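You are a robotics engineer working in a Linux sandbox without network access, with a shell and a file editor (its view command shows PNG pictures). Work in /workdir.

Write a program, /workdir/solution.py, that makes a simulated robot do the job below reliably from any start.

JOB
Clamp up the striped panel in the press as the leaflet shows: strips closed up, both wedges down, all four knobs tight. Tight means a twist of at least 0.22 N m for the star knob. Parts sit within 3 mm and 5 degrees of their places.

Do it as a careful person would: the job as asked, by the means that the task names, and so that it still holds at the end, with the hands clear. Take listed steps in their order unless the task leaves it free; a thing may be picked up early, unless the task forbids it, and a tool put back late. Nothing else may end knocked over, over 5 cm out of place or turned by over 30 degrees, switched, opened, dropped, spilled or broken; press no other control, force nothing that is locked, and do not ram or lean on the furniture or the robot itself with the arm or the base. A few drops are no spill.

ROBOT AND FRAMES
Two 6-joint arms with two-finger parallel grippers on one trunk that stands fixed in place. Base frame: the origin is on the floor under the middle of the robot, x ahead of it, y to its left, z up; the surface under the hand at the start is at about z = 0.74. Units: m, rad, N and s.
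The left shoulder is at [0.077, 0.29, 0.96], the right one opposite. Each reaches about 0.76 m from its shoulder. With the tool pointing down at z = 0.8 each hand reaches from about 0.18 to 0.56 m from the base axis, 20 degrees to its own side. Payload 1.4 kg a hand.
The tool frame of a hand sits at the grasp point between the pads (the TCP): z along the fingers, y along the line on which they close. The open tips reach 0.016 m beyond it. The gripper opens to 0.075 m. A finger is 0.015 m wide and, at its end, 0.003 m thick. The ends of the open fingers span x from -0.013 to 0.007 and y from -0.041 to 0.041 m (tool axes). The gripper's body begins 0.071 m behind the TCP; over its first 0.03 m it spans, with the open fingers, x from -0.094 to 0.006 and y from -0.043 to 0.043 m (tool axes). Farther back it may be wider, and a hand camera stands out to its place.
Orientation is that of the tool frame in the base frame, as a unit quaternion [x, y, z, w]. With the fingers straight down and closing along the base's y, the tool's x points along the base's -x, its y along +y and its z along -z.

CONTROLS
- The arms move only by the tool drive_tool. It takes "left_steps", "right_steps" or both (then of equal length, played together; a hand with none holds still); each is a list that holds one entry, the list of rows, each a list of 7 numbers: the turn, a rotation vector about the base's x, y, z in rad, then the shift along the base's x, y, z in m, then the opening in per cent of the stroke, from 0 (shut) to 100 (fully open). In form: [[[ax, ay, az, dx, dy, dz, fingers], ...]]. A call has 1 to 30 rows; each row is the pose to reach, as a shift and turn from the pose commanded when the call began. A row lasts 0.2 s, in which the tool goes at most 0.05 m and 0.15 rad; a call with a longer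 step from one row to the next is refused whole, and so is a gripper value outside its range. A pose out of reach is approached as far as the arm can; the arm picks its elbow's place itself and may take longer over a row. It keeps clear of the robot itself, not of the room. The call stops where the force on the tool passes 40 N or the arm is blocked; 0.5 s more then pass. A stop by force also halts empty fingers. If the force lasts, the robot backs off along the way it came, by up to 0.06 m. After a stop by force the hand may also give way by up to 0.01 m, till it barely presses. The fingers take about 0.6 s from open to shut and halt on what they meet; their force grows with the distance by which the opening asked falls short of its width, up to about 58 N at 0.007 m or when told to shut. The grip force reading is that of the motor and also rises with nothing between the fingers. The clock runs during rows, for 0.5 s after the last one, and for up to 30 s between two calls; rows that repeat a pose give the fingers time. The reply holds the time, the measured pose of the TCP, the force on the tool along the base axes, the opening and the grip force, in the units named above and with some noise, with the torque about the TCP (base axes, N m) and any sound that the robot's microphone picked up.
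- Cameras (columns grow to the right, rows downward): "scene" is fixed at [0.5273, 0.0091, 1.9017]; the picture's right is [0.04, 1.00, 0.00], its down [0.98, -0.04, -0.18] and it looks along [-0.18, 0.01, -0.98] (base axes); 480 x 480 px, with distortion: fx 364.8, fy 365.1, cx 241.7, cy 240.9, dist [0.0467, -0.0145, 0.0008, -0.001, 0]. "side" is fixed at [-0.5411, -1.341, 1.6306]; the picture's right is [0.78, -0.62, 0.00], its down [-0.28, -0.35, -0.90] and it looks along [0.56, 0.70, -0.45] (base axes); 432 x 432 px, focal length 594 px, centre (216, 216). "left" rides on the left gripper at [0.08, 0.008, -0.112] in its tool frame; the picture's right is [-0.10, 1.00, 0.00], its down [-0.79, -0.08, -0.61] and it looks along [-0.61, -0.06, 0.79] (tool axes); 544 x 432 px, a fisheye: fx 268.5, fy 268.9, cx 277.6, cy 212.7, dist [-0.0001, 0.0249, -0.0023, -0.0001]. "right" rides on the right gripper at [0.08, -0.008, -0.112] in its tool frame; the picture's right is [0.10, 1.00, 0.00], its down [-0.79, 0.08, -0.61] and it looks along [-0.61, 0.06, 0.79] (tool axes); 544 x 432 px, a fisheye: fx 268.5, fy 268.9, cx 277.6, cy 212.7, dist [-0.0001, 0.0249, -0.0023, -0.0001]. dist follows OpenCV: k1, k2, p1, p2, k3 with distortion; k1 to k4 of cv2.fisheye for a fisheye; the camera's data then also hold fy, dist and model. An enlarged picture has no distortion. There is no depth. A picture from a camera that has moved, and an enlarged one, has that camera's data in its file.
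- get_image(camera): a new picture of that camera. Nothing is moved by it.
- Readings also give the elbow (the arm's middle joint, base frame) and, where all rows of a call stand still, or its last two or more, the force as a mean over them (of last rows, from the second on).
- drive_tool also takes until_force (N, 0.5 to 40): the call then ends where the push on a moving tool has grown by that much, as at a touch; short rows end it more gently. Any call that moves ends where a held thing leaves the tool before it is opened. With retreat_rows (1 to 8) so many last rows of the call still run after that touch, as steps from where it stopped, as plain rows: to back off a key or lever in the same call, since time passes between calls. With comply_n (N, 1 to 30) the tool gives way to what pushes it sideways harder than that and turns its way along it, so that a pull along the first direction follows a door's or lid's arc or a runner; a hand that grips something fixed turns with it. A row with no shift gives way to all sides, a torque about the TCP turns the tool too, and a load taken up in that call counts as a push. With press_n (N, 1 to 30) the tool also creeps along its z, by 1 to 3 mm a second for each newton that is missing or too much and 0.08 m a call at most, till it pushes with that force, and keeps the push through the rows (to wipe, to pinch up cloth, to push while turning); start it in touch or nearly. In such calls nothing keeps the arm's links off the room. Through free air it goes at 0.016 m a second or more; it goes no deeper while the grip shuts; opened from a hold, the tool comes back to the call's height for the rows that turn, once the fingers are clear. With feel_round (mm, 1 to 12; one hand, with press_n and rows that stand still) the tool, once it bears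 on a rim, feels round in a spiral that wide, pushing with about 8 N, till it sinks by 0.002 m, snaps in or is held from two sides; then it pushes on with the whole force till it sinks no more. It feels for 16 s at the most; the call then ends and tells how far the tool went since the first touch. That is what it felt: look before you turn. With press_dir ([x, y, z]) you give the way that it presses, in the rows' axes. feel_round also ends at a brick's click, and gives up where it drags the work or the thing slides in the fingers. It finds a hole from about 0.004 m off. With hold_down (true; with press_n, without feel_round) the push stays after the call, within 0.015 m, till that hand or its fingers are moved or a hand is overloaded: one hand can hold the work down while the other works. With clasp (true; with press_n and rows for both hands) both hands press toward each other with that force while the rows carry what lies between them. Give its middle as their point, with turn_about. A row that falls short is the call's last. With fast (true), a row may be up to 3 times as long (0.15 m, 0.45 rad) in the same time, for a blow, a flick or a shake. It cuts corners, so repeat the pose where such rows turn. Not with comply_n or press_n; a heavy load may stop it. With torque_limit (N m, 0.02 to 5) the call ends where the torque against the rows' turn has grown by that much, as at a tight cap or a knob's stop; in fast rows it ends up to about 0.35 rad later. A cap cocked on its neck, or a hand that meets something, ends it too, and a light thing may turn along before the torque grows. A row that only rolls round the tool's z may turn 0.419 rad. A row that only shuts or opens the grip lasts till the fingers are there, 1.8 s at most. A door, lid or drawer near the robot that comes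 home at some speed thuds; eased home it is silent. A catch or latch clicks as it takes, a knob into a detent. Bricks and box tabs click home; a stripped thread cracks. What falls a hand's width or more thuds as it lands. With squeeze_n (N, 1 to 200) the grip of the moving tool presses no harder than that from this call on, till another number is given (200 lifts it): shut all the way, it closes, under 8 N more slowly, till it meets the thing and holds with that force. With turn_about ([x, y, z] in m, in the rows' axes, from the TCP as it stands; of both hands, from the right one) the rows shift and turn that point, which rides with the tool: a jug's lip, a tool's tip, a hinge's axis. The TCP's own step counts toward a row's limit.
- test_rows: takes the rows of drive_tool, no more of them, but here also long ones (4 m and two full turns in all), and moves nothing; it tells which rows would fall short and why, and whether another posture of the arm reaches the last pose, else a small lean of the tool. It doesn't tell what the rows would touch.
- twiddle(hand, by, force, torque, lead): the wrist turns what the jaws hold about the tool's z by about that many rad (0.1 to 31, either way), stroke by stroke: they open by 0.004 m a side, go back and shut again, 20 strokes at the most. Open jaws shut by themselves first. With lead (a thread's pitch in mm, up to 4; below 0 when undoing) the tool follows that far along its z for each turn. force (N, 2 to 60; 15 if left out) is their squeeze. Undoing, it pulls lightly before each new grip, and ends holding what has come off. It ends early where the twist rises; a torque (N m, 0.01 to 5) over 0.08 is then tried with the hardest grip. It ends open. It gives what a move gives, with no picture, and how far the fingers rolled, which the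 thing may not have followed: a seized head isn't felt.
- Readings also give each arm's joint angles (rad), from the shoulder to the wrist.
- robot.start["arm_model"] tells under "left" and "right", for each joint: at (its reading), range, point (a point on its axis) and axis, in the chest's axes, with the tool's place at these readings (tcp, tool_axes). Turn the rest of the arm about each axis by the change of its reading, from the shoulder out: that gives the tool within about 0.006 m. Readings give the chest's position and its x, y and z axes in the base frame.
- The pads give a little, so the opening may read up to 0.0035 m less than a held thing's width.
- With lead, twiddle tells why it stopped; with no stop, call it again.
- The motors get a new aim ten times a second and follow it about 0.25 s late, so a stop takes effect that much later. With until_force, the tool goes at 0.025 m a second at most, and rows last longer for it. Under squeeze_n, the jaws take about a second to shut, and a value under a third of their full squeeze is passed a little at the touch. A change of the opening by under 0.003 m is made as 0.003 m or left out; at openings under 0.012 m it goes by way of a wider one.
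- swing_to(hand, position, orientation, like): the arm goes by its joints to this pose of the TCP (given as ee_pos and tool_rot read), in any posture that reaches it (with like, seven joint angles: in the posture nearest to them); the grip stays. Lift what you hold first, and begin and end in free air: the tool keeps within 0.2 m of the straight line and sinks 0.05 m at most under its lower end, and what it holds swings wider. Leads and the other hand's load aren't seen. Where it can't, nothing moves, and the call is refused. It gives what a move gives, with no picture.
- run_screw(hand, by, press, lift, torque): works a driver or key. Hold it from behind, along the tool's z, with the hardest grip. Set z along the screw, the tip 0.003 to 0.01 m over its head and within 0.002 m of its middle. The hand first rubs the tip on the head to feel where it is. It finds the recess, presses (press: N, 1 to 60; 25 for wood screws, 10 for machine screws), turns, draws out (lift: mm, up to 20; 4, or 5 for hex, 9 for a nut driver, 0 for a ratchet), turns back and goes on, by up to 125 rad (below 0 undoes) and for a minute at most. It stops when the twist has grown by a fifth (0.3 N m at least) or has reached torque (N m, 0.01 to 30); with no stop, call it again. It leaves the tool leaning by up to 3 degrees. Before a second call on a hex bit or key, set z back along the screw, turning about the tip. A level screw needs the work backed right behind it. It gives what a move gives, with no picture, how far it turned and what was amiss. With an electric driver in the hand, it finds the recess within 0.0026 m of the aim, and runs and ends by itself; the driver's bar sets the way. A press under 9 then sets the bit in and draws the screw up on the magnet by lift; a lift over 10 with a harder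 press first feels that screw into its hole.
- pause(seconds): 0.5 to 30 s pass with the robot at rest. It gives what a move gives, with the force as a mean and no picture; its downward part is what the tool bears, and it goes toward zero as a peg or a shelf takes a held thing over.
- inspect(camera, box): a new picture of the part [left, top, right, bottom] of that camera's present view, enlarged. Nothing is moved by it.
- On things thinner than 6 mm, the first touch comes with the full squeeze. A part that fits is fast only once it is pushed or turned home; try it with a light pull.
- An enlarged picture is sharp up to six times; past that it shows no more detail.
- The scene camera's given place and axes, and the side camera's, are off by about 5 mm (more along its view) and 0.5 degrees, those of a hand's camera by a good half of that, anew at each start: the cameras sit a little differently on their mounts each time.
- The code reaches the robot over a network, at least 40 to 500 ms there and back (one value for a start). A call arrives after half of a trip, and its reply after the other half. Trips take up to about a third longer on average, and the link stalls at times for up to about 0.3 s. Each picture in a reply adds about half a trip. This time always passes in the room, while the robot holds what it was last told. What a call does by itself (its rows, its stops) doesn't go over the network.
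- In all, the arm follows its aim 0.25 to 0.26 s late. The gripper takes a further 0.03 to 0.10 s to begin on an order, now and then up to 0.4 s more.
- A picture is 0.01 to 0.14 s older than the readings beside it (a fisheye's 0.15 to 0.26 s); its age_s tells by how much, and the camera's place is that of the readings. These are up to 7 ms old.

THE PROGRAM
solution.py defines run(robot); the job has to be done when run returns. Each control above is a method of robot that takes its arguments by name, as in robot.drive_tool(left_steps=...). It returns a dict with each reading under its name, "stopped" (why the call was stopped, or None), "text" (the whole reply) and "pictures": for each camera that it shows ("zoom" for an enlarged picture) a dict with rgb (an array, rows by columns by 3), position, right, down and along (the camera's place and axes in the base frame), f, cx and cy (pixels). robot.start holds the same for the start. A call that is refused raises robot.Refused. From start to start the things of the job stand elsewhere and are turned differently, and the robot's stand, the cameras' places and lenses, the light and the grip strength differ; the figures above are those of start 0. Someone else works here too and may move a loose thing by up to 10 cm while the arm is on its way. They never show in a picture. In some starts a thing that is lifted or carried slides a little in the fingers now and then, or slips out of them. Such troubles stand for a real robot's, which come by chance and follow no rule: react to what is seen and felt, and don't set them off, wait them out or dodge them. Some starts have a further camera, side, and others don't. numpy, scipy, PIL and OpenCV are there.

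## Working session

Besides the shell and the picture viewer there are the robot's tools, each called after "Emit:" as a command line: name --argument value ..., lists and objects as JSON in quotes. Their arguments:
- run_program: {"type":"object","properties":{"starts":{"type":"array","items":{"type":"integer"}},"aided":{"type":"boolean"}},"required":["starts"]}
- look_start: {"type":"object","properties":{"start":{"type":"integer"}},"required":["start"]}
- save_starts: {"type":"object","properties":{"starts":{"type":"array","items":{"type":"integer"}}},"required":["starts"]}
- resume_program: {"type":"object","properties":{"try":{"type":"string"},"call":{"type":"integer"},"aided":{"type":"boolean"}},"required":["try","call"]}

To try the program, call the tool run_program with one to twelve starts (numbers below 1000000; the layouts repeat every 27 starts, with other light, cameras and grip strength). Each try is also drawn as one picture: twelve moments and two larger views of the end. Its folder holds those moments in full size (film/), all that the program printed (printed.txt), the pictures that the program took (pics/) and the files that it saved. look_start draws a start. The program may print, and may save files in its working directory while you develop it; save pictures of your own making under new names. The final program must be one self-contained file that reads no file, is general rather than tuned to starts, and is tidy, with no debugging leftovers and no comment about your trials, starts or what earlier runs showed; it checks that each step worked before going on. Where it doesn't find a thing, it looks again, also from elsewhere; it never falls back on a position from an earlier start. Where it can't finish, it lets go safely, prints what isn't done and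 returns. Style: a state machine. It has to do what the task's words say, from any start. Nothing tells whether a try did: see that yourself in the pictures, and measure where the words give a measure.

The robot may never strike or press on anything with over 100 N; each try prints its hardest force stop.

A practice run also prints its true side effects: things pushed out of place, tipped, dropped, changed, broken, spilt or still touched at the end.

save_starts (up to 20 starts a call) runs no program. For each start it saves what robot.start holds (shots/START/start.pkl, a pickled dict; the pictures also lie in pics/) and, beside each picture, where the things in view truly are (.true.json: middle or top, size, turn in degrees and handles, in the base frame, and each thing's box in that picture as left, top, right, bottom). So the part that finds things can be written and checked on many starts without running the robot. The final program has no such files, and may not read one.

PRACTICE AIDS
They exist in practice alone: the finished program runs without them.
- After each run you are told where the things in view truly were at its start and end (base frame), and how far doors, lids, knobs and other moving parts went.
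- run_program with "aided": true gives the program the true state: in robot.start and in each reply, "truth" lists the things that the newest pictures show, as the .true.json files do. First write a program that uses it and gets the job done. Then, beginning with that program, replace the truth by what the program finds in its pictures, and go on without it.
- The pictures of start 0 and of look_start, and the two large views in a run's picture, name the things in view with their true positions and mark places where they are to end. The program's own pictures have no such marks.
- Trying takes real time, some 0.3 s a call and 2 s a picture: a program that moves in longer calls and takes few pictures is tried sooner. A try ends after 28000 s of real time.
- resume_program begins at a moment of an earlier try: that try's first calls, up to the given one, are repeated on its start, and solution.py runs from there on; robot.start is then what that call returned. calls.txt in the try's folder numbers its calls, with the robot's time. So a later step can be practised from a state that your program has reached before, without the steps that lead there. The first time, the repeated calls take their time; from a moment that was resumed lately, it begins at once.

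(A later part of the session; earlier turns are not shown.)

```bash
cd /workdir; cat src/f_cell.py
```

```text
# ---------------------------------------------------------------- picking and carrying

PAD = np.array([0, 0, 0.008])
LEANS = (0.15, 0.3, 0.0, 0.45, -0.15, 0.6, 0.72, -0.3, 0.84, 0.93, 0.99, 1.05, 1.11, 1.15, 1.19, 1.22)
BACK_LEANS = (-0.45, -0.6)
KNOB_WIDTH, PINCH, EMPTY = 0.035, 0.023, 0.012
MEASURED = {"press", *WEIGHT}
SLIP = loose([0.002, 0.0005, 0.002], [0.02, 0.04, 0.012])
# How much wider than the thing the fingers open, the gap that the hand keeps from all else, and what that costs.
TAKING = [(0.016, 0.003, 0), (0.011, 0.0025, 2.5), (0.008, 0.0012, 4)]
BRUSHING = [(0.008, -0.0006, 8), (0.008, -0.002, 30)]
LEAVING = [(0.007, 0.002, 0), (0.003, 0.001, 2)]
# By how much a new grip has to be handier at the goal for it to be worth setting the thing down on the way.
DETOUR = 4
CLOSE = [190, 90, 370, 270]


def likeness(kind, rest):
    """How many turns about the vertical leave the part alike."""
    return 1 if rest.tilt > 0 else {"knob": 24, "wedge": 1, "wide ash": 1}.get(kind, 2)


def pad_pose(point, heading, lean):
    """The tool's pose that puts the middle of the fingertips at the point."""
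    R = tool_axes(heading, lean)
    return Pose(point - R @ PAD, R)


class Grip:
    """A way to hold a thing in that rest: the tool's poses in its frame, one for each turn that leaves the thing alike.

    A rough grip serves only to bring the thing to a handier spot.
    """

    def __init__(self, kind, rest, point, heading, lean, cost, rough=False):
        self.tools = [rest.inv @ turn @ pad_pose(np.array(point), heading, lean) for turn in all_round((0, 0, 0), [Pose()], likeness(kind, rest))]
        self.cost, self.rough = cost + 0.5 * (LEANS + BACK_LEANS).index(lean), rough
        self.lean = lean  #D
        self.width = KNOB_WIDTH if kind == "knob" and rest.tilt == 0 else np.ptp(SHAPES[kind].corners @ self.tools[0].R[:, 1])


def upright_grips(kind):
    def short(by, heading, height):
        return -by * np.cos(heading), -by * np.sin(heading), height

    if kind == "knob":
        holds = [((0, 0, 0.0145), 0, 0), (short(0.003, 0, 0.017), 0, 10, True), (short(0.006, 0, 0.018), 0, 20, True)]
    elif kind == "wedge":
        holds = [((0, 0, 0.042), k * np.pi / 2, 9 * (k % 2)) for k in range(4)]
        holds += [(short(by, heading, height), heading, cost + 20 * abs(wrap(heading, np.pi / 2)), True) for heading in np.arange(64) * np.pi / 32
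                  for by, height, cost in ((0, 0.043, 12), (0.004, 0.043, 16), (0.008, 0.044, 20), (0, 0.048, 28), (0.006, 0.048, 30), (0.009, 0.049, 36))]
    else:
        holds = [(short(SHAPES[kind].high[0] - 0.087 + more, heading, 0.012), heading, cost)
                 for heading in (0, np.pi)[:3 - likeness(kind, Pose())] for more, cost in ((0, 0), (0.018, 1.5), (0.036, 4))]
    return [Grip(kind, Pose(), point, heading, lean, *terms) for point, heading, *terms in holds for lean in LEANS]


def toppled_grips(kind, rest):
    """A grip is rough unless its jaws close along the line that the part has tipped over and its lean allows tipping it back."""
    grips = [Grip(kind, rest, (0, 0, height), way * np.pi / 2, lean, 5, True) for way, lean, height in product((1, -1), LEANS, (0.014, 0.019))]
    for cost, height in enumerate((0.0155,) if kind == "knob" else (0.039, 0.0225, 0.006)):
        point = rest(height * Z)
        for way, lean, above in product((1, -1), LEANS + BACK_LEANS, (0, 0.004)):
            rough = not min(BACK_LEANS) <= lean + way * min(rest.tilt, np.pi / 2) <= max(LEANS)
            grips.append(Grip(kind, rest, (*point[:2], max(point[2], 0.012) + above), np.arccos(way), lean, cost + 500 * above, rough))
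    return grips


GRIPS = {kind: {rest: sorted(toppled_grips(kind, rest) if rest.tilt > 0 else upright_grips(kind), key=lambda grip: grip.cost)
                for rest in RESTS[kind]} for kind in WEIGHT}


class Hold:
    """A grip as a hand can apply it to a thing at one pose: the tool's pose on the thing, and the one it comes in with."""

    def __init__(self, hand, grip, pose, tool, taking, opening, cost):
        self.hand, self.grip, self.pose, self.tool, self.taking, self.opening = hand, grip, pose, tool, taking, opening
        self.cost, self.total = cost, cost + grip.cost


class Cell:
    """The bench with what is known to be on it, and the two hands that work there."""

    def __init__(self, robot):
        self.robot = robot
        self.hands = [Hand(robot, name) for name in SIDE]
        self.survey, self.things, self.press, self.wary = Survey(robot), [], None, True

    def lying_about(self):
        return [thing for thing in self.things if all(thing is not hand.held for hand in self.hands)]

    # ---- looking through a hand

    def look(self, hand, doubts=None, zoom=None, strict=True):
        """Match a picture from the hand to the things; correct their places, the grasp and the arm's errors.

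        The things named in the doubts, and the held one, are searched for more widely if they fit poorly.
        A picture that fits poorly as a whole corrects nothing; in a strict look the held thing has to be seen.
        """
        hand.settle()
        views = [hand.picture()] + ([hand.picture(zoom)] if zoom else [])
        camera, spread = hand.camera_spread()
        tool, doubts = hand.tool, dict(doubts or {})
        items = {thing: Item(thing.shape, thing.pose, doubts.get(thing, thing.doubt), measured=thing.kind in MEASURED)
                 for thing in self.lying_about() if np.linalg.norm(thing.middle - camera.p) < 0.28 + thing.shape.radius}
        if hand.held:
            pose = tool @ hand.grasp
            slip = np.block([[tool.R, skew(tool(PAD) - pose.p) @ tool.R], [np.zeros((3, 3)), tool.R]])
            doubts[hand.held] = slip @ hand.slip
            items[hand.held] = Item(hand.held.shape, pose, doubts[hand.held], rides=True)
        fingers = Item(hand_shape(hand.width), tool, rides=True, measured=False)
        match = Match(views, camera, spread, [*items.values(), fingers]).search()
        for thing, doubt in doubts.items():
            item = items[thing]
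            if thing.kind in TOPPLED and not thing.oriented and item.seen > 10:
                if thing.kind == "wedge" and not thing.toppled:
                    match.retry(item, [item.pose @ Pose.flat(0, 0, 0, k * np.pi / 2) for k in (1, 2, 3)], doubt * 0.5)
                if thing.toppled or item.quality < 0.6:
                    note("  any rest", thing.kind, item.agree, item.firm)  #D
                    match.retry(item, all_round(thing.place, RESTS[thing.kind]), lying(0.004, 0.25), 0.03 if thing.toppled else 0.12)
            if item.seen > 10 and (item.agree < 0.55 or item.firm < 0.25 and not (item.rides and thing.kind == "wedge")):
                note("  retry", thing.kind, item.agree, item.firm)  #D
                widest = doubt[:, np.linalg.norm(doubt[:3], axis=0).argmax()]
                match.retry(item, [item.start.nudged(k * widest) for k in (0, -2, 2)], doubt * (5 if item.rides else 2))
        note("look", hand.name, "agree", match.agree, "cam", camera.twist_to(match.camera) * 1e3, [(t.kind, round(i.seen), round(float(i.agree), 2), round(float(i.firm), 2)) for t, i in items.items() if i.seen > 10])  #D
        DEV.show(match)  #D
        fits = sum(item.seen * (item.agree - 0.45) for item in items.values() if not item.rides and item.seen > 10) >= 0
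        if fits:
            hand.learn(match)
        for thing, item in items.items():
            item.found = item.seen > 10 and item.agree > 0.45 and (fits or item.rides)
            if item.found and item.rides:
                note("  grasp change", hand.grasp.twist_to(tool.inv @ item.pose) * 1e3)  #D
                hand.grasp = tool.inv @ item.pose
            elif item.found and (thing in doubts or not thing.settled):
                thing.pose, thing.sighted = item.pose, thing.sighted or item.seen > 50
        if hand.held and (hand.width < EMPTY or strict and not (fits and items[hand.held].found)):
            raise Trouble(f"the {hand.held.kind} is not seen in the fingers")
        return match, items

    def measure(self, hand, thing, doubt, zoom=None):
        """Look for the thing through the hand and correct its pose."""
        match, items = self.look(hand, {thing: doubt}, zoom)
        thing.misses = 0 if items[thing].found else thing.misses + 1
        if thing.misses:
            raise Trouble(f"the {thing.kind} is not where it was expected")
        return match, items

    def view(self, place, height):
        """Bring a hand with open fingers to where its camera looks down on the place; gives that hand, if one can."""
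        for lean, back in ((0.15, 0), (0.45, 0.02), (0.72, 0.05), (0.93, 0.08), (1.05, 0.12)):
            for hand, aside in product(sorted(self.hands, key=lambda hand: -hand.side * place[1]), (0, 0.4, -0.4)):
                heading = bearing(hand.side, place) + aside
                tool = pad_pose(place + height * Z - back * rot(heading * Z)[:, 0], heading, lean)
                if self.reaches(hand, tool) and self.clearance(tool, STROKE) > 0.015:
                    hand.opening = STROKE
                    self.travel(hand, tool)
                    return hand
        return None

    def sight(self, thing, doubt):
        """Measure a small thing from above, where nothing hides it."""
        hand = self.view(thing.place, 0.11)
        if hand is None:
            raise Trouble(f"no hand can look at a {thing.kind}")
        self.measure(hand, thing, lying(doubt, 0.1), hand.box_round(thing.middle, 150))
        thing.oriented = True

    def search(self, kind, near):
        """Look over the bench through the hands, from that point outward, for a part that the scene camera misses."""
        shape, places = SHAPES[kind], self.press.pose(np.array([[x, y, 0] for x in (-0.1, 0.1) for y in np.arange(-0.48, 0.5, 0.16)]))
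        for place in sorted(places, key=lambda place: np.linalg.norm(place - near)):
            hand = self.view(place, 0.17)
            if hand is None:
                continue
            match, _ = self.look(hand)
            rivals = []
            for level in (0, RUNNER_TOP, PANEL_TOP):
                points = place + grid(0.13, 0.1, 0.003) + level * Z
                inside, borne = (np.any([thing.holds(points + h * Z) for thing in self.things], 0) for h in (0.005, -0.005))
                shifts = points[~inside & (borne | (level == 0))] - place
                for rest in RESTS[kind] if len(shifts) else ():
                    pose = sweep(match.views[0], match.camera, shape, all_round(place, [rest], int(1000 * shape.radius)), shifts)
                    rivals.append(Item(shape, pose, lying(0.003, 0.003 / shape.radius)))
                    others = [Item(item.shape, item.frame @ item.local, measured=False) for item in match.items]
                    Match(match.views, match.camera, FIXED, [rivals[-1]] + others).search(2, 480)
                    note("  search", level, round(rest.tilt, 1), rivals[-1].pose.p * 1e3, rivals[-1].seen, rivals[-1].agree, rivals[-1].firm)  #D
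            best = max(rivals, key=lambda item: item.quality * min(item.seen / 40, 1), default=None)
            if best and best.seen > 25 and best.agree > 0.7 and best.quality > 0.55:
                return Thing(kind, best.pose)
        raise Trouble(f"a {kind} is not to be found")

    # ---- keeping clear

    @staticmethod
    def bodies(tool, width, held, grasp):
        return [(hand_shape(round(width, 3)), tool)] + ([(held.shape, tool @ grasp)] if held else [])

    def clearance(self, tool, width, held=None, grasp=None, ignore=(), beyond=0.02):
        """The least gap from the hand, and from what it holds, to the bench and the things on it."""
        bodies = self.bodies(tool, width, held, grasp)
        things = [thing for thing in self.lying_about() if thing is not held and thing not in ignore]
        gaps = [thing.gap(shape, pose, beyond) for shape, pose in bodies for thing in things]
        return min([beyond] + gaps + [pose(shape.corners)[:, 2].min() - BENCH for shape, pose in bodies])

    def raised(self, hand, pose, height):
        """The pose lifted by the height, and drawn toward the shoulder if the arm needs that."""
        inward = unit((shoulder(hand.side) - pose.p) * [1, 1, 0])
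        for back in (0, 0.1, 0.3, 0.6, 1.0):
            above = pose.shifted(height * (Z + back * inward))
            if hand.solve(above, -0.02) is not None:
                return above
        return None

    def route(self, hand, goal):
        """Joint angles up, across and down to the goal: well clear of everything, but for its two ends."""
        start, width = hand.tool, hand.width if hand.held else hand.opening

        def gaps(q):
            return self.clearance(hand.tool_at(q), width, hand.held, hand.grasp), hand.trunk_gap(q, hand.held, hand.grasp)

        def safe(q):
            tool = hand.tool_at(q)
            away = min(np.linalg.norm((tool.p - end.p)[:2]) + 0.1 * np.linalg.norm(end.twist_to(tool)[3:]) for end in (start, goal))
            lowest = min(pose(shape.corners)[:, 2].min() for shape, pose in self.bodies(tool, width, hand.held, hand.grasp))
            gap, trunk = gaps(q)
            return gap >= min(0.018, needed + 0.15 * away) and trunk >= needed and lowest - BENCH >= min(0.052, away)

        needed = min(0.012, 0.7 * min(gaps(hand.solve(goal, -0.04))))
        least = min(0.001, min(gaps(hand.q)) - 0.001)
        for height in (0, 0.03, 0.06, 0.09, 0.12, 0.16, 0.2, 0.25):
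            level = min(start.p[2], goal.p[2]) + height
            over_start = self.raised(hand, start, max(level - start.p[2], 0))
            over_goal = self.raised(hand, goal, max(level - goal.p[2], 0.012))
            if over_start is None or over_goal is None:
                continue
            up, down = hand.line(start, [over_start], 0.025), hand.line(over_goal, [goal], 0.012)
            if up is None or down is None:
                continue
            a, b = up[-1], hand.solve(over_goal, -0.04)
            n = int(max(np.abs(b - a).max() / 0.11, np.linalg.norm(over_goal.p - over_start.p) / 0.03)) + 1
            across = [a + (b - a) * k / (2 * n) for k in range(2 * n + 1)]
            if all(map(safe, across)) and all(min(gaps(q)) > least for q in up[1:] + down):
                return up + across[2::2] + down
        raise Trouble(f"no clear way for the {hand.name} arm")

    def travel(self, hand, goal):
        for other in self.hands:
            if other is not hand:
                self.retire(other)
        if hand.solve(goal, -0.04) is None:
            raise Trouble(f"the {hand.name} arm cannot reach")
        hand.follow(self.route(hand, goal))

    def rise(self, hand, height, **options):
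        above = self.raised(hand, hand.tool, height)
        if above is not None and height > 0:
            hand.move(above, **{"step": 0.012, **options})

    def retire(self, hand):
        """Lift the hand clear of everything and park it."""
< truncated lines 264-282 >
... thing.shape.radius > 0.1 else (0,):
            tilted = [tool.nudged(np.r_[0.014 * abs(tilt) * Z, tilt * np.cross(tool.R[:, 1], Z)], tool(PAD)) for tool in grip.tools]
            rooms = [joint_room(hand.solve(pose @ tool)) for tool in tilted]
            for k in np.argsort(rooms)[::-1]:
                tool = pose @ tilted[k]
                if rooms[k] > 0.02 and self.reaches(hand, tool):
                    for spare, margin, cost in fits:
                        if all(self.clearance(tool.shifted(h * Z), grip.width + spare, ignore=[thing], beyond=0.004) > margin for h in (0, 0.02)):
                            bend = hand.solve(tool)[2]
                            stretch = max(1.2 - bend, 0) * (2 if taking else 10) + 15 * max(STRETCHED - bend, 0)
                            cost += 40 * abs(tilt) + 12 * max(0.3 - rooms[k], 0) + stretch
                            return Hold(hand, grip, pose, grip.tools[k], tilted[k], grip.width + spare, cost)
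        return None

    def plan(self, things, goals):
        """The next carry (thing, hold, hold at its end) toward one of the goals: straight there, or to a spot for a new grip."""
        grips = GRIPS[things[0].kind][things[0].rest]
        ends = [end for hand in self.hands for grip in grips if not grip.rough
                and (end := next(filter(None, (self.find_hold(hand, things[0], goal, grip, False) for goal in goals)), None))]

        def best(thing, pose, ends):
            """The cheapest (cost, hold, end) that takes the thing at the pose with the hand and grip of one of the ends."""
            found = (np.inf, None, None)
            for end in sorted(ends, key=lambda end: end.total):
                if end.total < found[0] and (hold := self.find_hold(end.hand, thing, pose, end.grip, True)):
                    found = min(found, (end.total + hold.cost, hold, end), key=lambda e: e[0])
            return found

        (_, hold, end), thing = min(((best(thing, thing.pose, ends), thing) for thing in things), key=lambda e: e[0][0])
        handy = DETOUR + min((other.total for other in ends), default=0)
        if hold and end.total < handy:
            return thing, hold, end
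        options = [(hold.cost + 2 * (end.total - DETOUR), 0, thing, hold, end)] if hold else []
        for thing in things:
            holds = (hold for grip in grips for hand in self.hands if (hold := self.find_hold(hand, thing, thing.pose, grip, True)))
            holds = sorted(islice(holds, 24), key=lambda hold: hold.total)
            found = 0
            for spot in self.free_spots(thing, thing.rest) if holds else ():
                first = next(((hold, end) for hold in holds[:12] if (end := self.find_hold(hold.hand, thing, spot, hold.grip, False))), None)
                onward = best(thing, spot, ends)[0] if first else np.inf
                if onward < np.inf:
                    hold, end = first
                    cost = hold.total + end.cost + 2 * onward + 10 * np.linalg.norm(spot.p - thing.pose.p)
                    options.append((cost, len(options), thing, hold, end))
                    if (found := found + (onward < handy)) == 6:
                        break
        return min(options)[2:] if options else None

    def free_spots(self, thing, rest):
        """Poses in that rest on the bench with room round them, the nearest first."""
        others = [other for other in self.lying_about() if other is not thing]
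        origin = self.press.pose.p
        places = [np.array([x, y, BENCH]) for x in np.arange(0.27, 0.63, 0.05) for y in np.arange(-0.45, 0.46, 0.05)]
        for place in sorted(places, key=lambda place: np.linalg.norm(place - thing.pose.p) + 0.7 * np.linalg.norm(place - origin)):
            for yaw in np.arange(0, 2 * np.pi / likeness(thing.kind, thing.rest) - 0.01, np.pi / 4):
                spot = Pose.flat(*place, yaw) @ rest
                corners = spot(thing.shape.corners)
                if (depth_in(corners, self.survey.mat).min() > 0.02 and corners[:, 0].min() > 0.2
                        and all(other.gap(thing.shape, spot, 0.025) >= 0.025 for other in others)):
                    yield spot

    def pick(self, thing, hold):
        """Look at the thing from just above and take it; false if it lies otherwise than the hold was planned for."""
        hand, planned, rest = hold.hand, thing.pose, thing.rest
        hand.opening = hold.opening
        self.travel(hand, (planned @ hold.taking).shifted(0.035 * Z))
        _, items = self.look(hand) if hold.grip.rough else self.measure(hand, thing, lying(0.003, 0.002 / thing.shape.radius))
        thing.oriented = thing.oriented or thing.kind in TOPPLED
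        if thing.rest is not rest:
            return False
        if thing.kind == "knob" and not thing.toppled:
            back = Pose(R=thing.pose.R.T @ planned.R)
            hold.tool, hold.taking, planned = back @ hold.tool, back @ hold.taking, planned @ back.inv
        note("pick", thing.kind, "seen off", planned.twist_to(thing.pose) * 1e3, round(items[thing].quality, 2))  #D
        tool = thing.pose @ hold.taking
        for other, item in items.items():
            odd = item.quality < 0.48 if other is thing and not hold.grip.rough else item.seen > 60 and item.agree < 0.25
            if self.wary and odd and other.gap(hand_shape(hand.width), tool, 0.08) < 0.08:
                self.wary = False
                raise Trouble(f"a {other.kind} has been moved")
        change = planned.twist_to(thing.pose)
        if np.linalg.norm(change[:3]) > 0.01 or np.linalg.norm(change[3:]) > 0.3 or hand.solve(tool, -0.03) is None:
            return False
        hand.move(tool.shifted(0.02 * Z), tool.shifted(0.008 * Z))
        hand.arrive(tool, tool.shifted(0.008 * Z))
        hand.set_opening(0)
        note("gripped", thing.kind, hand.width, hold.grip.width, "off", tool.inv(hand.tool.p) * 1e3)  #D
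        if abs(hand.width - hold.grip.width + 0.0015) > (0.012 if hold.grip.rough or thing.toppled else 0.0035):
            raise Trouble(f"the fingers missed the {thing.kind}")
        grasp = hand.tool.inv @ thing.pose
        hand.held, hand.grasp = thing, Pose(grasp.p * [1, 0, 1] + hold.tool.inv.p * Y, hold.tool.inv.R)
        hand.slip = np.c_[SLIP, np.r_[0, 0, 0, 0.2 * hold.tool.R[2]]] if hold.grip.rough or thing.kind == "knob" else SLIP
        self.wary, thing.settled = True, False
        self.rise(hand, 0.025)
        if self.look(hand, zoom=CLOSE if thing.shape.radius < 0.1 else None, strict=False)[1][thing].agree > 0.7:
            hand.slip = 0.4 * hand.slip
        return True

    def release(self, hand, spare=0.010):
        hand.held.pose = hand.tool @ hand.grasp
        hand.held = None
        hand.set_opening(hand.width + spare)

    def hover(self, hand, pose, zoom=None):
        """Bring the held thing to the pose and see how it lies in the fingers; go on until the two agree."""
        thing = hand.held
        for _ in range(4):
            self.travel(hand, pose @ hand.grasp.inv)
            if not self.look(hand, zoom=zoom, strict=False)[1][thing].found:
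                self.rise(hand, 0.02)
                self.look(hand, zoom=zoom)
            elif np.linalg.norm((hand.tool @ hand.grasp)(thing.shape.corners) - pose(thing.shape.corners), axis=1).max() < 0.008:
                return
        raise Trouble(f"the {thing.kind} does not come to lie over its place")

    def set_down(self, hand, spot):
        """Set the held thing on the bench."""
        def level(pose):
            return spot.nudged(spot.twist_to(pose) * [1, 1, 0, 0, 0, 1])

        thing = hand.held
        self.travel(hand, spot.shifted(0.015 * Z) @ hand.grasp.inv)
        self.look(hand, zoom=CLOSE if thing.kind in TOPPLED else None, strict=False)
        aim = level(hand.tool @ hand.grasp)
        hand.move(*[aim.shifted(h * Z) @ hand.grasp.inv for h in (0.008, -0.001)], step=0.004, learn=0)
        self.release(hand, 0.02 if thing.kind in TOPPLED else 0.01)
        thing.pose, thing.sighted, thing.oriented = level(thing.pose), False, thing.oriented and thing.kind not in TOPPLED
        self.rise(hand, 0.035)

    def put_aside(self, hand):
        """Stand the held thing on the nearest free spot that the hand can reach with it."""
        thing = hand.held
        thing.pose = hand.tool @ hand.grasp
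        for spot in self.free_spots(thing, thing.rest):
            for place in (spot @ turn for turn in all_round((0, 0, 0), [Pose()], likeness(thing.kind, thing.rest))):
                tool = place @ hand.grasp.inv
                if hand.solve(tool, 0.15) is not None and self.reaches(hand, tool) and self.clearance(tool.shifted(0.005 * Z), hand.width + 0.012) > 0.002:
                    return self.set_down(hand, place)
        drop = next(h for h in np.arange(0, 0.5, 0.002) if self.clearance(hand.tool.shifted(-h * Z), hand.width, thing, hand.grasp) < 0.001)
        hand.move(hand.tool.shifted(-drop * Z), learn=0)
        self.release(hand)

    def find_groove(self, strip):
        """Look at a long side of a wide ash strip, and turn its frame so that the groove lies at -y."""
        along = np.arange(-0.11, 0.11, 0.002)
        for offset, side in ((0.15, 1), (0.15, -1), (0.09, 1), (0.09, -1), (0.22, 1), (0.22, -1)):
            face = np.array([[(x, side * strip.shape.high[1], z) for x in along] for z in (0.0035, 0.0075, 0.009, 0.0105, 0.0148)])
            point = strip.pose((0, side * offset, 0.075))
            stands = ((hand, pad_pose(point + 0.03 * unit((point - shoulder(hand.side)) * [1, 1, 0]), heading, lean))
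                      for lean in (0.15, 0.45, 0.72) for hand in sorted(self.hands, key=lambda hand: -hand.side * point[1])
                      for heading in wrap(strip.pose.yaw, np.pi) + np.array([0, np.pi]))
            hand, tool = next(((hand, tool) for hand, tool in stands
                               if self.reaches(hand, tool) and self.clearance(tool, STROKE) > 0.015), (None, None))
            if hand is None:
                continue
            hand.opening = STROKE
            self.travel(hand, tool)
            match, items = self.measure(hand, strip, lying(0.003, 0.02), hand.box_round(strip.middle, 200))
            shade = match.brightness(items[strip].local(face))
            shade = shade[:, ~np.isnan(shade).any(0)]
            note("GROOVE", side, offset, shade.shape[1], np.median(shade, 1) if shade.size else None, np.degrees(strip.pose.yaw), strip.pose.p)  #D
            if shade.shape[1] > 30:
                groove = np.median(shade[1:4].min(0) / shade[[0, 4]].mean(0))
                note("  ratio", groove)  #D
                if not 0.85 < groove < 0.9:
                    if (groove < 0.85) == (side > 0):
                        strip.pose = strip.pose @ Pose.flat(0, 0, 0, np.pi)
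                    strip.oriented = True
                    return
        raise Trouble("the groove of a wide ash strip cannot be seen")

    def draw_in(self, knob):
        """With the hand on its side, pinch the near rim of a knob that stands too far off for a grip, and draw it nearer."""
        hand = min(self.hands, key=lambda hand: np.linalg.norm(knob.pose.p - shoulder(hand.side)))

        def pinch(aside, lean, roll):
            """The tool's pose with its lower finger under the star, and the level way in which it points."""
            heading = bearing(hand.side, knob.pose.p) + aside
            R, ahead = tool_axes(heading, lean) @ rot(roll * Z), rot(heading * Z)[:, 0]
            return Pose(knob.pose(0.016 * Z) - 0.008 * ahead - 0.016 * R[:, 2], R), ahead

        def fits(tool, ahead):
            way = [tool.shifted(-back * ahead) for back in (0, 0.03, 0.06, 0.09)]
            return all(self.reaches(hand, tool) and self.clearance(tool, PINCH, ignore=[knob]) > 0.001 for tool in way)

        stand = next((stand for stand in product((0, 0.2, -0.2, 0.4, -0.4), (1.2, 1.1), (np.pi / 2, -np.pi / 2)) if fits(*pinch(*stand))), None)
        if stand is None:
            raise Trouble("a knob is out of reach")
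        (tool, ahead), hand.opening = pinch(*stand), PINCH
        note("DRAW", stand, hand.solve(tool))  #D
        self.travel(hand, tool.shifted(0.015 * Z - 0.03 * ahead))
        for above in (0.004, 0.001):
            self.measure(hand, knob, lying(0.002, 0.1), hand.box_round(knob.middle, 180))
            tool, ahead = pinch(*stand)
            hand.move(tool.shifted(above * Z - 0.018 * ahead), step=0.004)
        hand.arrive(tool, tool.shifted(above * Z - 0.018 * ahead))
        hand.set_opening(0)
        note("pinched", hand.width, tool.inv(hand.tool.p) * 1e3)  #D
        self.look(hand, zoom=CLOSE)  #D
        if hand.width > 0.005:
            hand.move(tool.shifted(0.006 * Z - 0.01 * ahead), tool.shifted(0.006 * Z - 0.055 * ahead), tool.shifted(-0.06 * ahead), learn=0)
            knob.pose = knob.pose.shifted(-0.06 * ahead)
        hand.set_opening(PINCH)
        self.look(hand, zoom=CLOSE)  #D
        hand.move(hand.tool.shifted(0.002 * Z - 0.03 * ahead))
        knob.sighted = knob.oriented = False
        self.sight(knob, 0.005)

    def next_carry(self, things, goal):
        """A carry toward the goal for one of the things, or else one that helps a toppled thing up."""
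        standing = [thing for thing in things if not thing.toppled]
        if standing:
            return self.plan(standing, [goal])
        thing = things[0]
        better = grounded(thing.shape, rot(-min(thing.rest.tilt, np.pi / 2) * Y) @ thing.rest.R)
        return self.plan([thing], list(self.free_spots(thing, better)))

    def fetch(self, things, goal):
        """Take one of the things so that it can go to the goal; gives the hand and the thing's pose there."""
        for thing in things:
            if thing.kind == "wide ash" and not thing.oriented:
                self.find_groove(thing)
        for _ in range(12):
            carry = self.next_carry(things, goal)
            thing, hold, end = carry or (things[0], None, None)
            if thing.kind in TOPPLED and not thing.oriented and (carry is None or hold.grip.rough or thing.toppled):
                self.sight(thing, 0.003)
            elif carry is None and thing.kind == "knob" and not thing.toppled:
                self.draw_in(thing)
            elif carry is None:
                break
            else:
                note("FETCH", thing.kind, hold.hand.name, "lean", hold.grip.lean, "rough" * hold.grip.rough, "cost", hold.cost, end.cost, thing.pose.p, round(thing.rest.tilt, 1), "direct" if end.pose is goal else (end.pose.p, round(end.pose.tilt, 1)))  #D
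                if self.pick(thing, hold):
                    there = end.pose @ end.tool @ hold.tool.inv
                    if end.pose is goal:
                        return hold.hand, there
                    self.set_down(hold.hand, there)
                    things = [thing]
        raise Trouble(f"no way to bring a {things[0].kind} to its place")
```

```bash
cd /workdir; sed -n 260,286p src/f_cell.py; cat src/k_run.py
```

```text
            hand.move(above, **{"step": 0.012, **options})

    def retire(self, hand):
        """Lift the hand clear of everything and park it."""
        if not hand.parked:
            try:
                hand.follow(self.route(hand, hand.tool_at(inverse(hand.side, hand.rest))))
            except Trouble:
                self.rise(hand, BENCH + 0.17 - hand.tool.p[2], step=0.03)
            hand.park()

    # ---- grasping

    def reaches(self, hand, tool):
        """Whether the hand can come straight down to this pose."""
        low = hand.solve(tool, 0.02)
        high = None if low is None else hand.solve(tool.shifted(0.035 * Z), 0.0)
        return high is not None and min(hand.trunk_gap(low), hand.trunk_gap(high)) > 0.004

    def find_hold(self, hand, thing, pose, grip, taking):
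        """The handiest way for the hand to take the thing at that pose with this grip, or to leave it there."""
        fits = LEAVING if not taking else TAKING + BRUSHING if grip.rough else TAKING
        for tilt in (0, 0.14, -0.14, 0.28, -0.28) if taking and thing.shape.radius > 0.1 else (0,):
            tilted = [tool.nudged(np.r_[0.014 * abs(tilt) * Z, tilt * np.cross(tool.R[:, 1], Z)], tool(PAD)) for tool in grip.tools]
            rooms = [joint_room(hand.solve(pose @ tool)) for tool in tilted]
            for k in np.argsort(rooms)[::-1]:
                tool = pose @ tilted[k]


# ---------------------------------------------------------------- the state machine

class State(Enum):
    SURVEY = auto()
    CALIBRATE = auto()
    SEARCH = auto()
    LAY_STRIP = auto()
    CLOSE_STRIP = auto()
    SET_WEDGE = auto()
    DRIVE_WEDGES = auto()
    SET_BAR = auto()
    START_KNOB = auto()
    RUN_DOWN = auto()
    TIGHTEN = auto()
    CHECK = auto()
    RECOVER = auto()
    GIVE_UP = auto()
    END = auto()


STUDS = [np.array([e * STUD_X, s * STUD_Y, 0]) for e in (1, -1) for s in (-1, 1)]
ORDER = [kind for kind, _, _ in PANEL] + ["wedge"] * 2 + ["bar"] * 2 + ["knob"] * 4
# After so many troubles in a row the job is given up; after so many misses a part counts as lost.
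PATIENCE, LOST = 6, 2


class Job(Press):
    def __init__(self, robot):
        super().__init__(robot)
        self.uncalibrated, self.closed, self.driven, self.tight = list(self.hands), 0, False, []
        self.troubles, self.last_seen = [], {}

    def steps_left(self):
        """The states whose work is not yet done, in their order, each with what is lacking."""
        strips, knobs = len(self.in_press("ash") + self.in_press("walnut")), self.in_press("knob")
        steps = [(self.uncalibrated, State.CALIBRATE, "finding the hands"),
                 (self.closed < strips, State.CLOSE_STRIP, "closing up the strips"),
                 (len(knobs) < 4 and not self.spare(ORDER[len(self.placed)]), State.SEARCH, "finding the next part"),
                 (strips < len(PANEL), State.LAY_STRIP, "laying the strips"),
                 (len(self.in_press("wedge")) < 2, State.SET_WEDGE, "setting the wedges"),
                 (not self.driven, State.DRIVE_WEDGES, "pushing the wedges down"),
                 (len(self.in_press("bar")) < 2, State.SET_BAR, "laying the bars"),
                 (len(knobs) < 4, State.START_KNOB, "putting on the knobs"),
                 (any(knob.turned < FREE_RUN and knob.twist < TIGHT for knob in knobs), State.RUN_DOWN, "running the knobs down"),
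                 (len(self.tight) < 8, State.TIGHTEN, "tightening the knobs"),
                 (True, State.CHECK, "the last check")]
        return {state: work for due, state, work in steps if due}

    def on_survey(self):
        for hand in self.hands:
            if self.press is None:
                hand.park()
            self.retire(hand)
        if self.press is None:
            self.press = self.survey.find_press()
        else:
            self.survey.photograph(self.press)
        loose_before = [thing for thing in self.things if thing.weight and thing not in self.placed]
        kept = self.placed + [thing for thing in loose_before if thing.off_bench and thing.misses < LOST]
        self.things = [self.press] + kept + self.survey.find_loose(self.press, kept)
        for thing in loose_before:
            if all(other.kind != thing.kind or np.linalg.norm(other.place - thing.place) > 0.02 for other in self.things):
                self.last_seen[thing.kind] = thing.place
        note("SURVEY", [(t.kind, round(getattr(t, "quality", 0), 1)) for t in self.things if t not in kept])  #D
        note("MISSING", [kind for kind in COUNT if sum(thing.kind == kind for thing in self.things) < COUNT[kind]], "TOPPLED" * any(t.weight and t.toppled for t in self.things))  #D

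    def on_search(self):
        """Look again for the part that is needed next: from above, and then through the hands."""
        kind = ORDER[len(self.placed)]
        self.on_survey()
        if not self.spare(kind):
            thing = self.search(kind, self.last_seen.get(kind, self.press.pose.p))
            self.things = [other for other in self.things if other.kind != "stranger" or not other.holds(thing.middle)] + [thing]

    def on_calibrate(self):
        self.calibrate(self.uncalibrated[0])
        self.uncalibrated.pop(0)

    def on_lay_strip(self):
        self.lay_strip(self.closed)

    def on_close_strip(self):
        if not self.close_strip(self.closed):
            self.placed.pop()
            raise Trouble("a strip does not close up")
        self.closed += 1

    def on_set_wedge(self):
        self.set_wedge((-1, 1)[len(self.in_press("wedge"))])

    def on_drive_wedges(self):
        for height in (0.005, 0.001):
            for wedge in self.in_press("wedge"):
                if self.wedge_height(wedge) > height:
                    self.tap_wedge(wedge, height)
        self.settle_panel()
        self.driven = True

    def on_set_bar(self):
        self.set_bar((-1, 1)[len(self.in_press("bar"))])

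    def on_start_knob(self):
        self.start_knob(STUDS[len(self.in_press("knob"))])

    def on_run_down(self):
        self.screw(next(knob for knob in self.in_press("knob")[::-1] if knob.turned < FREE_RUN and knob.twist < TIGHT), FREE_RUN)

    def on_tighten(self):
        """Go round the knobs twice, since each one shifts the load on its partner."""
        knob = self.in_press("knob")[len(self.tight) % 4]
        if not self.screw(knob):
            raise Trouble("a knob does not get tight")
        self.tight.append(knob)

    def on_check(self):
        off = self.misplaced()
        for hand in self.hands:
            self.retire(hand)
        print("not done: out of place is a " + " and a ".join(off) if off else "done: strips closed up, both wedges down, all four knobs tight")
        return State.END

    def let_go(self):
        """Put down what is still held, and free the fingers."""
        for hand in self.hands:
            if hand.held and hand.width > EMPTY:
                self.rise(hand, BENCH + 0.12 - hand.tool.p[2])
                self.put_aside(hand)
            if hand.held:
                hand.held.misses, hand.held = LOST, None
            if hand.opening < hand.width:
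                hand.set_opening(hand.width + 0.012)

    def on_recover(self):
        self.let_go()
        return State.SURVEY

    def on_give_up(self):
        print(f"not done: {', '.join(self.steps_left().values())} ({self.troubles[-1]})")
        self.let_go()
        for hand in self.hands:
            self.retire(hand)
        return State.END

    def run(self, state=State.SURVEY):
        while state is not State.END:
            note("STATE", state.name, getattr(self.robot, "n", 0), getattr(self.robot, "last", {}).get("clock"))  #D
            DEV.hook(self, state)  #D
            try:
                before, after = state, getattr(self, "on_" + state.name.lower())()
                state = after or next(iter(self.steps_left()))
                if before not in (State.SURVEY, State.SEARCH, State.RECOVER):
                    self.troubles = []
            except Trouble as trouble:
                note("TROUBLE", trouble)  #D
                self.troubles.append(trouble)
                if state is State.GIVE_UP:
                    return
                state = State.RECOVER if len(self.troubles) < PATIENCE else State.GIVE_UP


def run(robot):
    Job(robot).run()
```

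```bash
cd /workdir; cat tr.sh; cat runs/052_start266/printed.txt | head -30; grep -n "" runs/052_start266/notes.txt | cut -c1-220 | sed -n 1,400p | grep -v "^[0-9]*:.*  search" | tail -150
```

```text
#!/bin/bash
# troubles, with the state before
grep "^STATE\|^TROUBLE\|^CALL\|^MISSING \[.\+\]\|^TRUTH\|^FETCH.*rough" /workdir/runs/$1*/notes.txt -h | sed 's/ \(st\|ba\|kn\)\[[^]]*\]//g; s/^CALL [0-9]* drive_tool \["\(left\|right\) hand out of reach.*/OOR/; /^CALL.*held thing/d; s/stopped in row [0-9]* ([a-z ]*): //; s/; the commanded.*//; s/^FETCH \([a-z]*\) .* lean \([0-9.]*\) rough.*/rough \1 \2/' | awk '/^STATE (RECOVER|SURVEY)/{next}/^STATE/{s=$2" "$3; next}{print s": "$0}' | cut -c1-${2:-130} | uniq -c | sed 's/^ *1 //; s/^ *//'
not done: laying the strips, setting the wedges, pushing the wedges down, laying the bars, putting on the knobs, tightening the knobs, the last check (the fingers missed the narrow ash)
251:  guess wedge [ 476.43 -563.15] 37 0.11 0.4
252:  guess wedge [ 480.37 -558.11] 90 0.14 0.27
253:  guess wedge [ 478.6  -564.16] 134 0.14 0.4
254:  guess wedge [ 469.24 -559.67] -180 0.13 0.24
255:  guess wedge [ 476.58 -567.82] -128 0.16 0.49
256:  guess wedge [ 479.86 -568.88] -107 0.14 0.5
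257:  guess wedge [ 478.98 -563.48] -49 0.17 0.42
258:  guess wedge [ 247.06 -624.19] 20 0.32 0.57
259:  guess wedge [ 244.39 -619.17] 55 0.3 0.57
260:  guess wedge [ 256.36 -621.88] 91 0.39 0.5
261:  guess wedge [ 249.78 -620.92] 148 0.29 0.41
262:  guess wedge [ 247.16 -624.23] -164 0.27 0.63
263:  guess wedge [ 246.47 -616.15] -125 0.35 0.58
264:  guess wedge [ 258.05 -629.01] -115 0.22 0.01
265:  guess wedge [ 243.87 -617.78] -42 0.27 0.51
266:  guess wedge [ 415.03 -581.65] 0 0.28 0.52
267:  guess wedge [ 412.38 -583.12] 56 0.22 0.41
268:  guess wedge [ 420.75 -580.16] 90 0.29 0.45
269:  guess wedge [ 411.5  -582.25] 148 0.23 0.43
270:  guess wedge [ 415.05 -581.65] -180 0.23 0.46
271:  guess wedge [ 413.18 -582.86] -124 0.18 0.36
272:  guess wedge [ 416.49 -582.74] -89 0.33 0.41
273:  guess wedge [ 407.96 -580.44] -30 0.1 0.4
274:SURVEY [('press', 0), ('leaflet', 0), ('bar', 1.9), ('wide ash', 1.9), ('bar', 1.9), ('wide walnut', 1.9), ('narrow ash', 1.9), ('narrow walnut', 1.8), ('narrow ash', 1.2), ('knob', 1.8), ('knob', 1.7), ('knob', 1.7)
275:MISSING [] 
276:STATE LAY_STRIP 136 197.8
277:FETCH narrow ash left lean 0.15  cost 0 0 [0.38 0.27 0.74] 0.0 direct
278:move left 17 dq [-5.13 -4.56  9.28 -8.87 -5.85 -0.13] dp [-0.91  0.5  -0.53] F [-0.3  0.8  1.6] [-0.05  0.08 -0.05] w 0.0421
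279:look left agree 0.8175 cam [-0.63  0.01  0.01 -0.41  0.57  0.34] [('press', 706, 0.79, 0.0), ('wide ash', 101, 0.99, 0.98), ('narrow walnut', 263, 0.76, 0.58), ('wide ash', 137, 0.92, 0.93), ('narrow ash', 135, 0.94,
280:  pic 27
281:pick narrow ash seen off [ 1.22  0.14  0.    0.    0.   -0.27] 0.71
282:move left 4 dq [ -2.88  -7.18  11.33 -10.24  -2.04  -0.07] dp [-1.04  0.53 -0.01] F [2.  0.1 2. ] [-0.02  0.06  0.04] w 0.0421
283:move left 3 dq [-3.05  0.3   3.4  -7.21 -2.06 -5.52] dp [ 0.22  0.73 -0.64] F [-4.   0.7  1.6] [-0.06 -0.02  0.04] w 0.0421
284:gripped narrow ash 0.0253 0.026 off [-0.87  0.61  0.82]
285:move left 3 dq [ -1.04  -7.98   8.41 -13.97   0.22   0.36] dp [1.2  0.21 0.52] F [-0.8 -0.7 -3.5] [-0.02 -0.03  0.04] w 0.0253
286:look left agree 0.8053 cam [-0.07  0.08 -0.24  1.34  0.42 -0.49] [('press', 661, 0.76, 0.0), ('wide ash', 103, 0.98, 0.71), ('narrow walnut', 260, 0.75, 0.69), ('wide ash', 123, 0.95, 0.91), ('narrow walnut', 225, 0.
287:  pic 28
288:  grasp change [-0.51 -0.08 -1.48 -0.73  1.26 -2.02]
289:move left 15 dq [-0.56 -0.88 -2.21  6.19 -6.32  6.98] dp [-1.3  -0.3   0.75] F [0.6 0.1 0.4] [0.07 0.03 0.01] w 0.0253
290:  retry narrow ash 0.8218 0.2257
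291:look left agree 0.8466 cam [-0.19 -0.61  0.04  1.61  1.47 -1.96] [('press', 586, 0.85, 0.0), ('wide ash', 134, 0.98, 0.82), ('narrow walnut', 251, 0.75, 0.67), ('narrow ash', 105, 0.9, 0.6)]
292:  pic 29
293:  grasp change [ 1.97  0.02 -0.32 -0.2   2.58  0.02]
294:move left 11 dq [ -1.5   -6.96   2.84  -3.18 -10.06  -5.23] dp [ 0.13 -1.39  1.79] F [-1.6  2.2  0.7] [-0.07 -0.04 -0.03] w 0.0253
295:move left 4 dq [-2.24 -4.02  3.8   1.12  0.17 -0.13] dp [-0.3   1.39  0.62] F [ 1.2 -0.5 -2.2] [-0.06 -0.06  0.  ] w 0.0314
296:look left agree 0.8235 cam [ 0.25 -0.34 -0.34 -0.66  0.44 -0.12] [('press', 688, 0.81, 0.0), ('wide ash', 153, 0.97, 0.81), ('narrow walnut', 239, 0.76, 0.68), ('narrow ash', 136, 0.81, 0.48), ('narrow ash', 20, 1.0,
297:  pic 30
298:SITS narrow ash [0.2, 0.4, -0.0, -0.0, 0.0, -2.9]
299:STATE CLOSE_STRIP 153 231.4
300:move left 19 dq [ 2.33 -1.33 -2.63  5.46  6.83 -0.51] dp [0.07 0.3  1.03] F [0.5 1.6 1.3] [ 0.01  0.07 -0.03] w 0.0503
301:look left agree 0.8142 cam [-0.08 -0.16  0.25  0.05 -0.57 -1.16] [('press', 898, 0.87, 0.0), ('wide ash', 58, 0.97, 0.88), ('narrow walnut', 190, 0.68, 0.53), ('bar', 82, 0.98, 0.81), ('wide walnut', 242, 0.6, 0.56),
302:  pic 31
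303:SITS narrow ash [-0.0, -0.3, 0.4, 18.5, 3.9, -2.4]
304:move left 4 dq [ 2.78 -4.64  7.97 -5.19  1.14  2.63] dp [-1.37  0.12 -0.02] F [-1.6  1.1  3.2] [0.13 0.04 0.  ] w 0.0503
305:move left 14 dq [  0.54  -6.63   5.96 -12.11   6.7    5.91] dp [ 1.89 -0.73  1.71] F [-5.6  2.1  0.2] [-0.04 -0.12  0.01] w 0.0503
306:move left 2 dq [-3.63  4.25  3.31 -5.07 -1.7  -0.69] dp [ 0.29  1.49 -2.37] F [ 3.5 -2.8 -0.7] [0.05 0.05 0.02] w 0.0503
307:look left agree 0.8768 cam [-0.44 -0.05 -0.73  0.36  0.93 -0.42] [('press', 526, 0.88, 0.0), ('wide ash', 70, 0.89, 0.61), ('narrow walnut', 81, 0.98, 0.83), ('bar', 40, 0.96, 0.8), ('bar', 43, 0.97, 0.8), ('wide wal
308:  pic 32
309:strip 2 short 8.1271 slack [7.73 8.75] [8.11 7.83]
310:move left 4 dq [ 0.62 -0.77  3.87 -3.59  0.41  0.49] dp [-0.4   0.08 -0.58] F [-0.8  0.3 -2.7] [-0.05 -0.06 -0.02] w 0.0503
311:look left agree 0.8678 cam [ 0.03  0.15  0.17  0.81  0.21 -0.71] [('press', 590, 0.87, 0.0), ('wide ash', 101, 0.96, 0.82), ('narrow walnut', 109, 0.98, 0.82), ('bar', 55, 0.98, 0.9), ('wide walnut', 173, 0.67, 0.64)
312:  pic 33
313:strip 2 short 8.2446 slack [7.69 8.71] [8.35 7.94]
314:STATE LAY_STRIP 164 246.7
315:FETCH wide walnut right lean 0.15  cost 0 0 [ 0.36 -0.22  0.74] 0.0 direct
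316:move left 23 dq [ -6.92   0.07 -14.2    5.66  -0.59  -4.9 ] dp [-1.07  1.83  3.  ] F [1.6 2.4 3.3] [-0.08  0.05  0.04] w 0.0503
317:move right 19 dq [ 3.06 -0.38  0.64  0.64 -1.    5.23] dp [-0.63  1.11 -0.  ] F [-2.7 -1.1  1.9] [ 0.01  0.08 -0.02] w 0.052
318:look right agree 0.9031 cam [ 0.27  0.3  -0.09  0.24  0.8  -0.38] [('press', 526, 0.94, 0.0), ('wide ash', 76, 0.99, 0.98), ('narrow walnut', 80, 0.99, 0.97), ('bar', 168, 0.98, 0.82), ('bar', 131, 0.98, 0.92), ('wid
319:  pic 34
320:pick wide walnut seen off [ 0.81 -0.65  0.    0.    0.    2.69] 0.86
321:move right 4 dq [-1.12  0.71 -0.14  1.11 -3.24  4.55] dp [-0.38  0.33 -0.13] F [0.2 0.8 1.2] [-0.04  0.01  0.01] w 0.052
322:move right 2 dq [-1.05 -2.42  0.89 -2.91 -0.76  4.5 ] dp [0.82 0.25 0.48] F [-0.1 -0.4  1.6] [ 0.06  0.06 -0.01] w 0.052
323:gripped wide walnut 0.0352 0.036 off [-0.32  0.57 -0.27]
324:move right 3 dq [-0.22 -3.02  5.79 -3.63 -0.03 -2.2 ] dp [-0.98 -0.43 -0.23] F [ 0.1 -0.1 -3.5] [ 0.03 -0.02 -0.05] w 0.0352
325:look right agree 0.884 cam [ 0.   -0.4  -0.2  -0.89  0.17  0.06] [('press', 472, 0.92, 0.0), ('wide ash', 83, 0.99, 0.98), ('narrow walnut', 89, 0.97, 0.96), ('bar', 177, 0.97, 0.72), ('bar', 102, 1.0, 1.0), ('narrow
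326:  pic 35
327:  grasp change [ 0.61 -0.07  1.14  1.58 15.56 -4.96]
328:move right 16 dq [ 1.67 -6.19  6.95 -1.43 -0.71 -0.67] dp [-1.38 -0.2   0.89] F [-2.9 -2.1 -0.6] [-0.06 -0.02 -0.04] w 0.0352
329:look right agree 0.9333 cam [ 0.4  -0.39  0.01 -2.17  2.74  0.11] [('press', 512, 0.93, 0.0), ('wide ash', 129, 0.97, 0.56), ('narrow walnut', 115, 0.99, 0.89), ('narrow ash', 136, 1.0, 1.0), ('wide walnut', 224, 0.8
330:  pic 36
331:  grasp change [-0.25 -0.13 -0.22  0.58 -8.13  0.51]
332:move right 11 dq [ -1.78  -5.79   4.89 -10.52  -5.86  -4.06] dp [1.28 1.4  1.18] F [-2.8 -3.  -0.6] [0.01 0.02 0.02] w 0.0352
333:move right 4 dq [0.9  3.95 1.21 0.41 3.16 0.8 ] dp [-0.62 -0.79 -1.87] F [ 2.8  1.2 -1.5] [ 0.09 -0.06  0.06] w 0.0413
334:look right agree 0.9233 cam [ 0.28  0.2  -0.28 -0.67  0.46 -0.21] [('press', 591, 0.93, 0.0), ('wide ash', 139, 0.95, 0.74), ('narrow walnut', 111, 0.96, 0.77), ('wide walnut', 251, 0.86, 0.8), ('narrow ash', 136, 0.
335:  pic 37
336:SITS wide walnut [-0.6, -1.6, -0.0, 0.0, 0.0, 17.0]
337:STATE CLOSE_STRIP 183 280.8
338:move right 19 dq [-2.43 -0.38  0.63 -0.54 -1.93 -2.32] dp [ 0.52 -0.6  -0.01] F [ 0.5 -0.8  1.4] [-0.08  0.05  0.01] w 0.0502
339:look right agree 0.8678 cam [-0.5   0.04  0.28  2.08 -2.4   0.2 ] [('press', 857, 0.9, 0.0), ('wide ash', 55, 0.99, 0.84), ('narrow walnut', 60, 0.97, 0.77), ('bar', 95, 0.99, 0.94), ('wide walnut', 300, 0.71, 0.6), 
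340:  pic 38
341:SITS wide walnut [-0.6, 0.4, -0.0, -20.6, -0.6, 17.1]
342:move right 4 dq [-0.32 -1.68  1.77 -3.9   0.6  -0.62] dp [0.53 0.26 0.36] F [0.1 1.  2.2] [-0.01  0.03  0.01] w 0.0502
343:move right 9 dq [ 2.61 -0.59  3.75 -6.51  6.19 -0.24] dp [ 0.12  0.38 -0.45] F [-3.  -2.3  0.2] [ 0.01 -0.08 -0.06] w 0.0502
344:move right 2 dq [-0.93  6.82 -3.18  2.32 -2.4  -2.48] dp [-0.36 -0.55 -2.26] F [ 3.8  3.7 -1.7] [-0.04  0.    0.03] w 0.0502
345:look right agree 0.8461 cam [-0.07  0.16 -0.83 -1.83  0.93 -0.11] [('press', 585, 0.86, 0.0), ('wide ash', 49, 0.91, 0.45), ('narrow walnut', 57, 0.98, 0.88), ('bar', 16, 1.0, 1.0), ('bar', 49, 0.99, 0.96), ('wide wa
346:  pic 39
347:strip 3 short 9.8937 slack [7.34 6.69] [7.34 7.1  7.16]
348:move right 4 dq [ 0.63  3.33  0.82 -2.25  0.02  0.07] dp [-0.31  0.08 -1.61] F [ 1.2 -0.1 -1.7] [ 0.05 -0.07  0.02] w 0.0502
349:look right agree 0.8582 cam [-0.26 -0.08 -0.08 -0.43  0.5   0.53] [('press', 666, 0.9, 0.0), ('wide ash', 76, 0.99, 0.95), ('narrow walnut', 88, 0.97, 0.82), ('bar', 38, 0.97, 0.96), ('bar', 76, 0.99, 0.91), ('wide w
350:  pic 40
351:strip 3 short 7.0153 slack [7.41 6.89] [7.2  6.99 6.99]
352:STATE LAY_STRIP 194 295.5
353:FETCH narrow ash right lean 0.15  cost 0 0 [ 0.38 -0.15  0.74] 0.0 direct
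354:move right 11 dq [ 5.13  4.45  2.51 -1.22  3.69  3.97] dp [-1.8   0.43 -1.83] F [ 0.6 -0.2  0.8] [-0.05  0.02 -0.03] w 0.0422
355:  retry narrow ash 0.5227 0.4849
356:look right agree 0.8703 cam [ 0.86 -0.45  0.06 -0.4  -1.93 -1.46] [('press', 640, 0.89, 0.0), ('wide ash', 40, 0.96, 0.52), ('narrow walnut', 47, 0.99, 0.98), ('bar', 166, 0.99, 0.92), ('bar', 181, 0.97, 0.84), ('wid
357:  pic 41
358:pick narrow ash seen off [-0.27  4.27  0.    0.    0.   -1.33] 0.5
359:move right 4 dq [ 1.62  1.65 -4.87  6.23  1.42  1.53] dp [0.05 0.42 0.37] F [1.  0.8 1.7] [-0.06  0.03  0.  ] w 0.0422
360:move right 3 dq [-1.35  4.12 -6.    5.35 -0.22 -1.55] dp [ 0.58 -0.21 -0.21] F [0.3 0.3 1. ] [-0.07  0.02 -0.03] w 0.0422
361:gripped narrow ash 0.0176 0.026 off [-0.42 -0.71  1.02]
362:TROUBLE the fingers missed the narrow ash
363:STATE RECOVER 200 303.9
364:STATE SURVEY 204 305.9
365:move left 4 dq [-2.05 -2.88 -5.55  5.19 -2.41 -0.22] dp [ 0.01 -0.16  1.76] F [-0.2  1.3  0.9] [-0.07  0.05  0.  ] w 0.0623
366:move right 22 dq [ 2.15 -9.97  3.07 -6.48  3.32  1.93] dp [-0.04 -0.46  0.6 ] F [ 0.7 -2.   1.8] [ 0.02  0.05 -0.01] w 0.0296
367:  guess wide ash [337.6  471.42] 2 0.97 0.96
368:  guess narrow ash [337.81 466.44] 2 0.66 0.55
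369:  guess wide ash [ 377.52 -159.45] 8 0.41 0.47
370:  guess narrow ash [ 376.74 -154.52] 8 0.44 0.63
371:  guess wide ash [ 353.65 -605.05] 9 0.23 0.63
372:  guess narrow ash [ 337.33 -603.34] 8 0.27 0.51
373:  guess narrow walnut [472.29 419.39] 21 0.9 0.94
374:  guess bar [ 382.19 -350.55] 9 0.94 0.98
375:  guess bar [ 342.63 -274.21] 1 0.99 0.94
376:  guess knob [ 471.79 -497.81] 2 0.58 0.96
377:  guess knob [ 576.26 -276.25] 17 0.91 0.86
378:  guess knob [ 616.28 -209.33] 14 0.86 0.85
379:  guess knob [ 253.57 -481.94] 8 0.74 0.98
380:  guess knob [ 262.22 -474.04] -16 0.35 0.66
381:  guess knob [ 475.72 -488.35] -1 0.36 0.74
382:  guess wedge [ 663.72 -276.96] -7 0.42 0.74
383:  guess wedge [ 658.34 -274.08] 57 0.22 0.66
384:  guess wedge [ 662.37 -275.34] 83 0.73 0.82
385:  guess wedge [ 664.82 -279.56] 150 0.28 0.73
386:  guess wedge [ 662.65 -272.78] 166 0.32 0.74
387:  guess wedge [ 666.43 -277.7 ] -125 0.25 0.75
388:  guess wedge [ 662.37 -275.4 ] -97 1.0 0.98
389:  guess wedge [ 658.24 -275.01] -40 0.21 0.71
390:  guess wedge [ 406.72 -459.58] -23 0.22 0.83
391:  guess wedge [ 404.91 -462.51] 36 0.38 0.9
392:  guess wedge [ 404.91 -460.42] 128 0.89 0.97
393:  guess wedge [ 404.92 -460.42] 128 0.92 0.97
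394:  guess wedge [ 411.5  -459.89] 164 0.2 0.72
395:  guess wedge [ 404.29 -461.26] -136 0.42 0.87
396:  guess wedge [ 403.94 -462.1 ] -103 0.28 0.81
397:  guess wedge [ 404.9  -460.41] -52 0.48 0.91
398:  guess wedge [ 473.95 -563.05] 4 0.09 0.42
399:  guess wedge [ 472.71 -565.49] 46 0.06 0.43
400:  guess wedge [ 475.41 -558.14] 91 0.11 0.3
```

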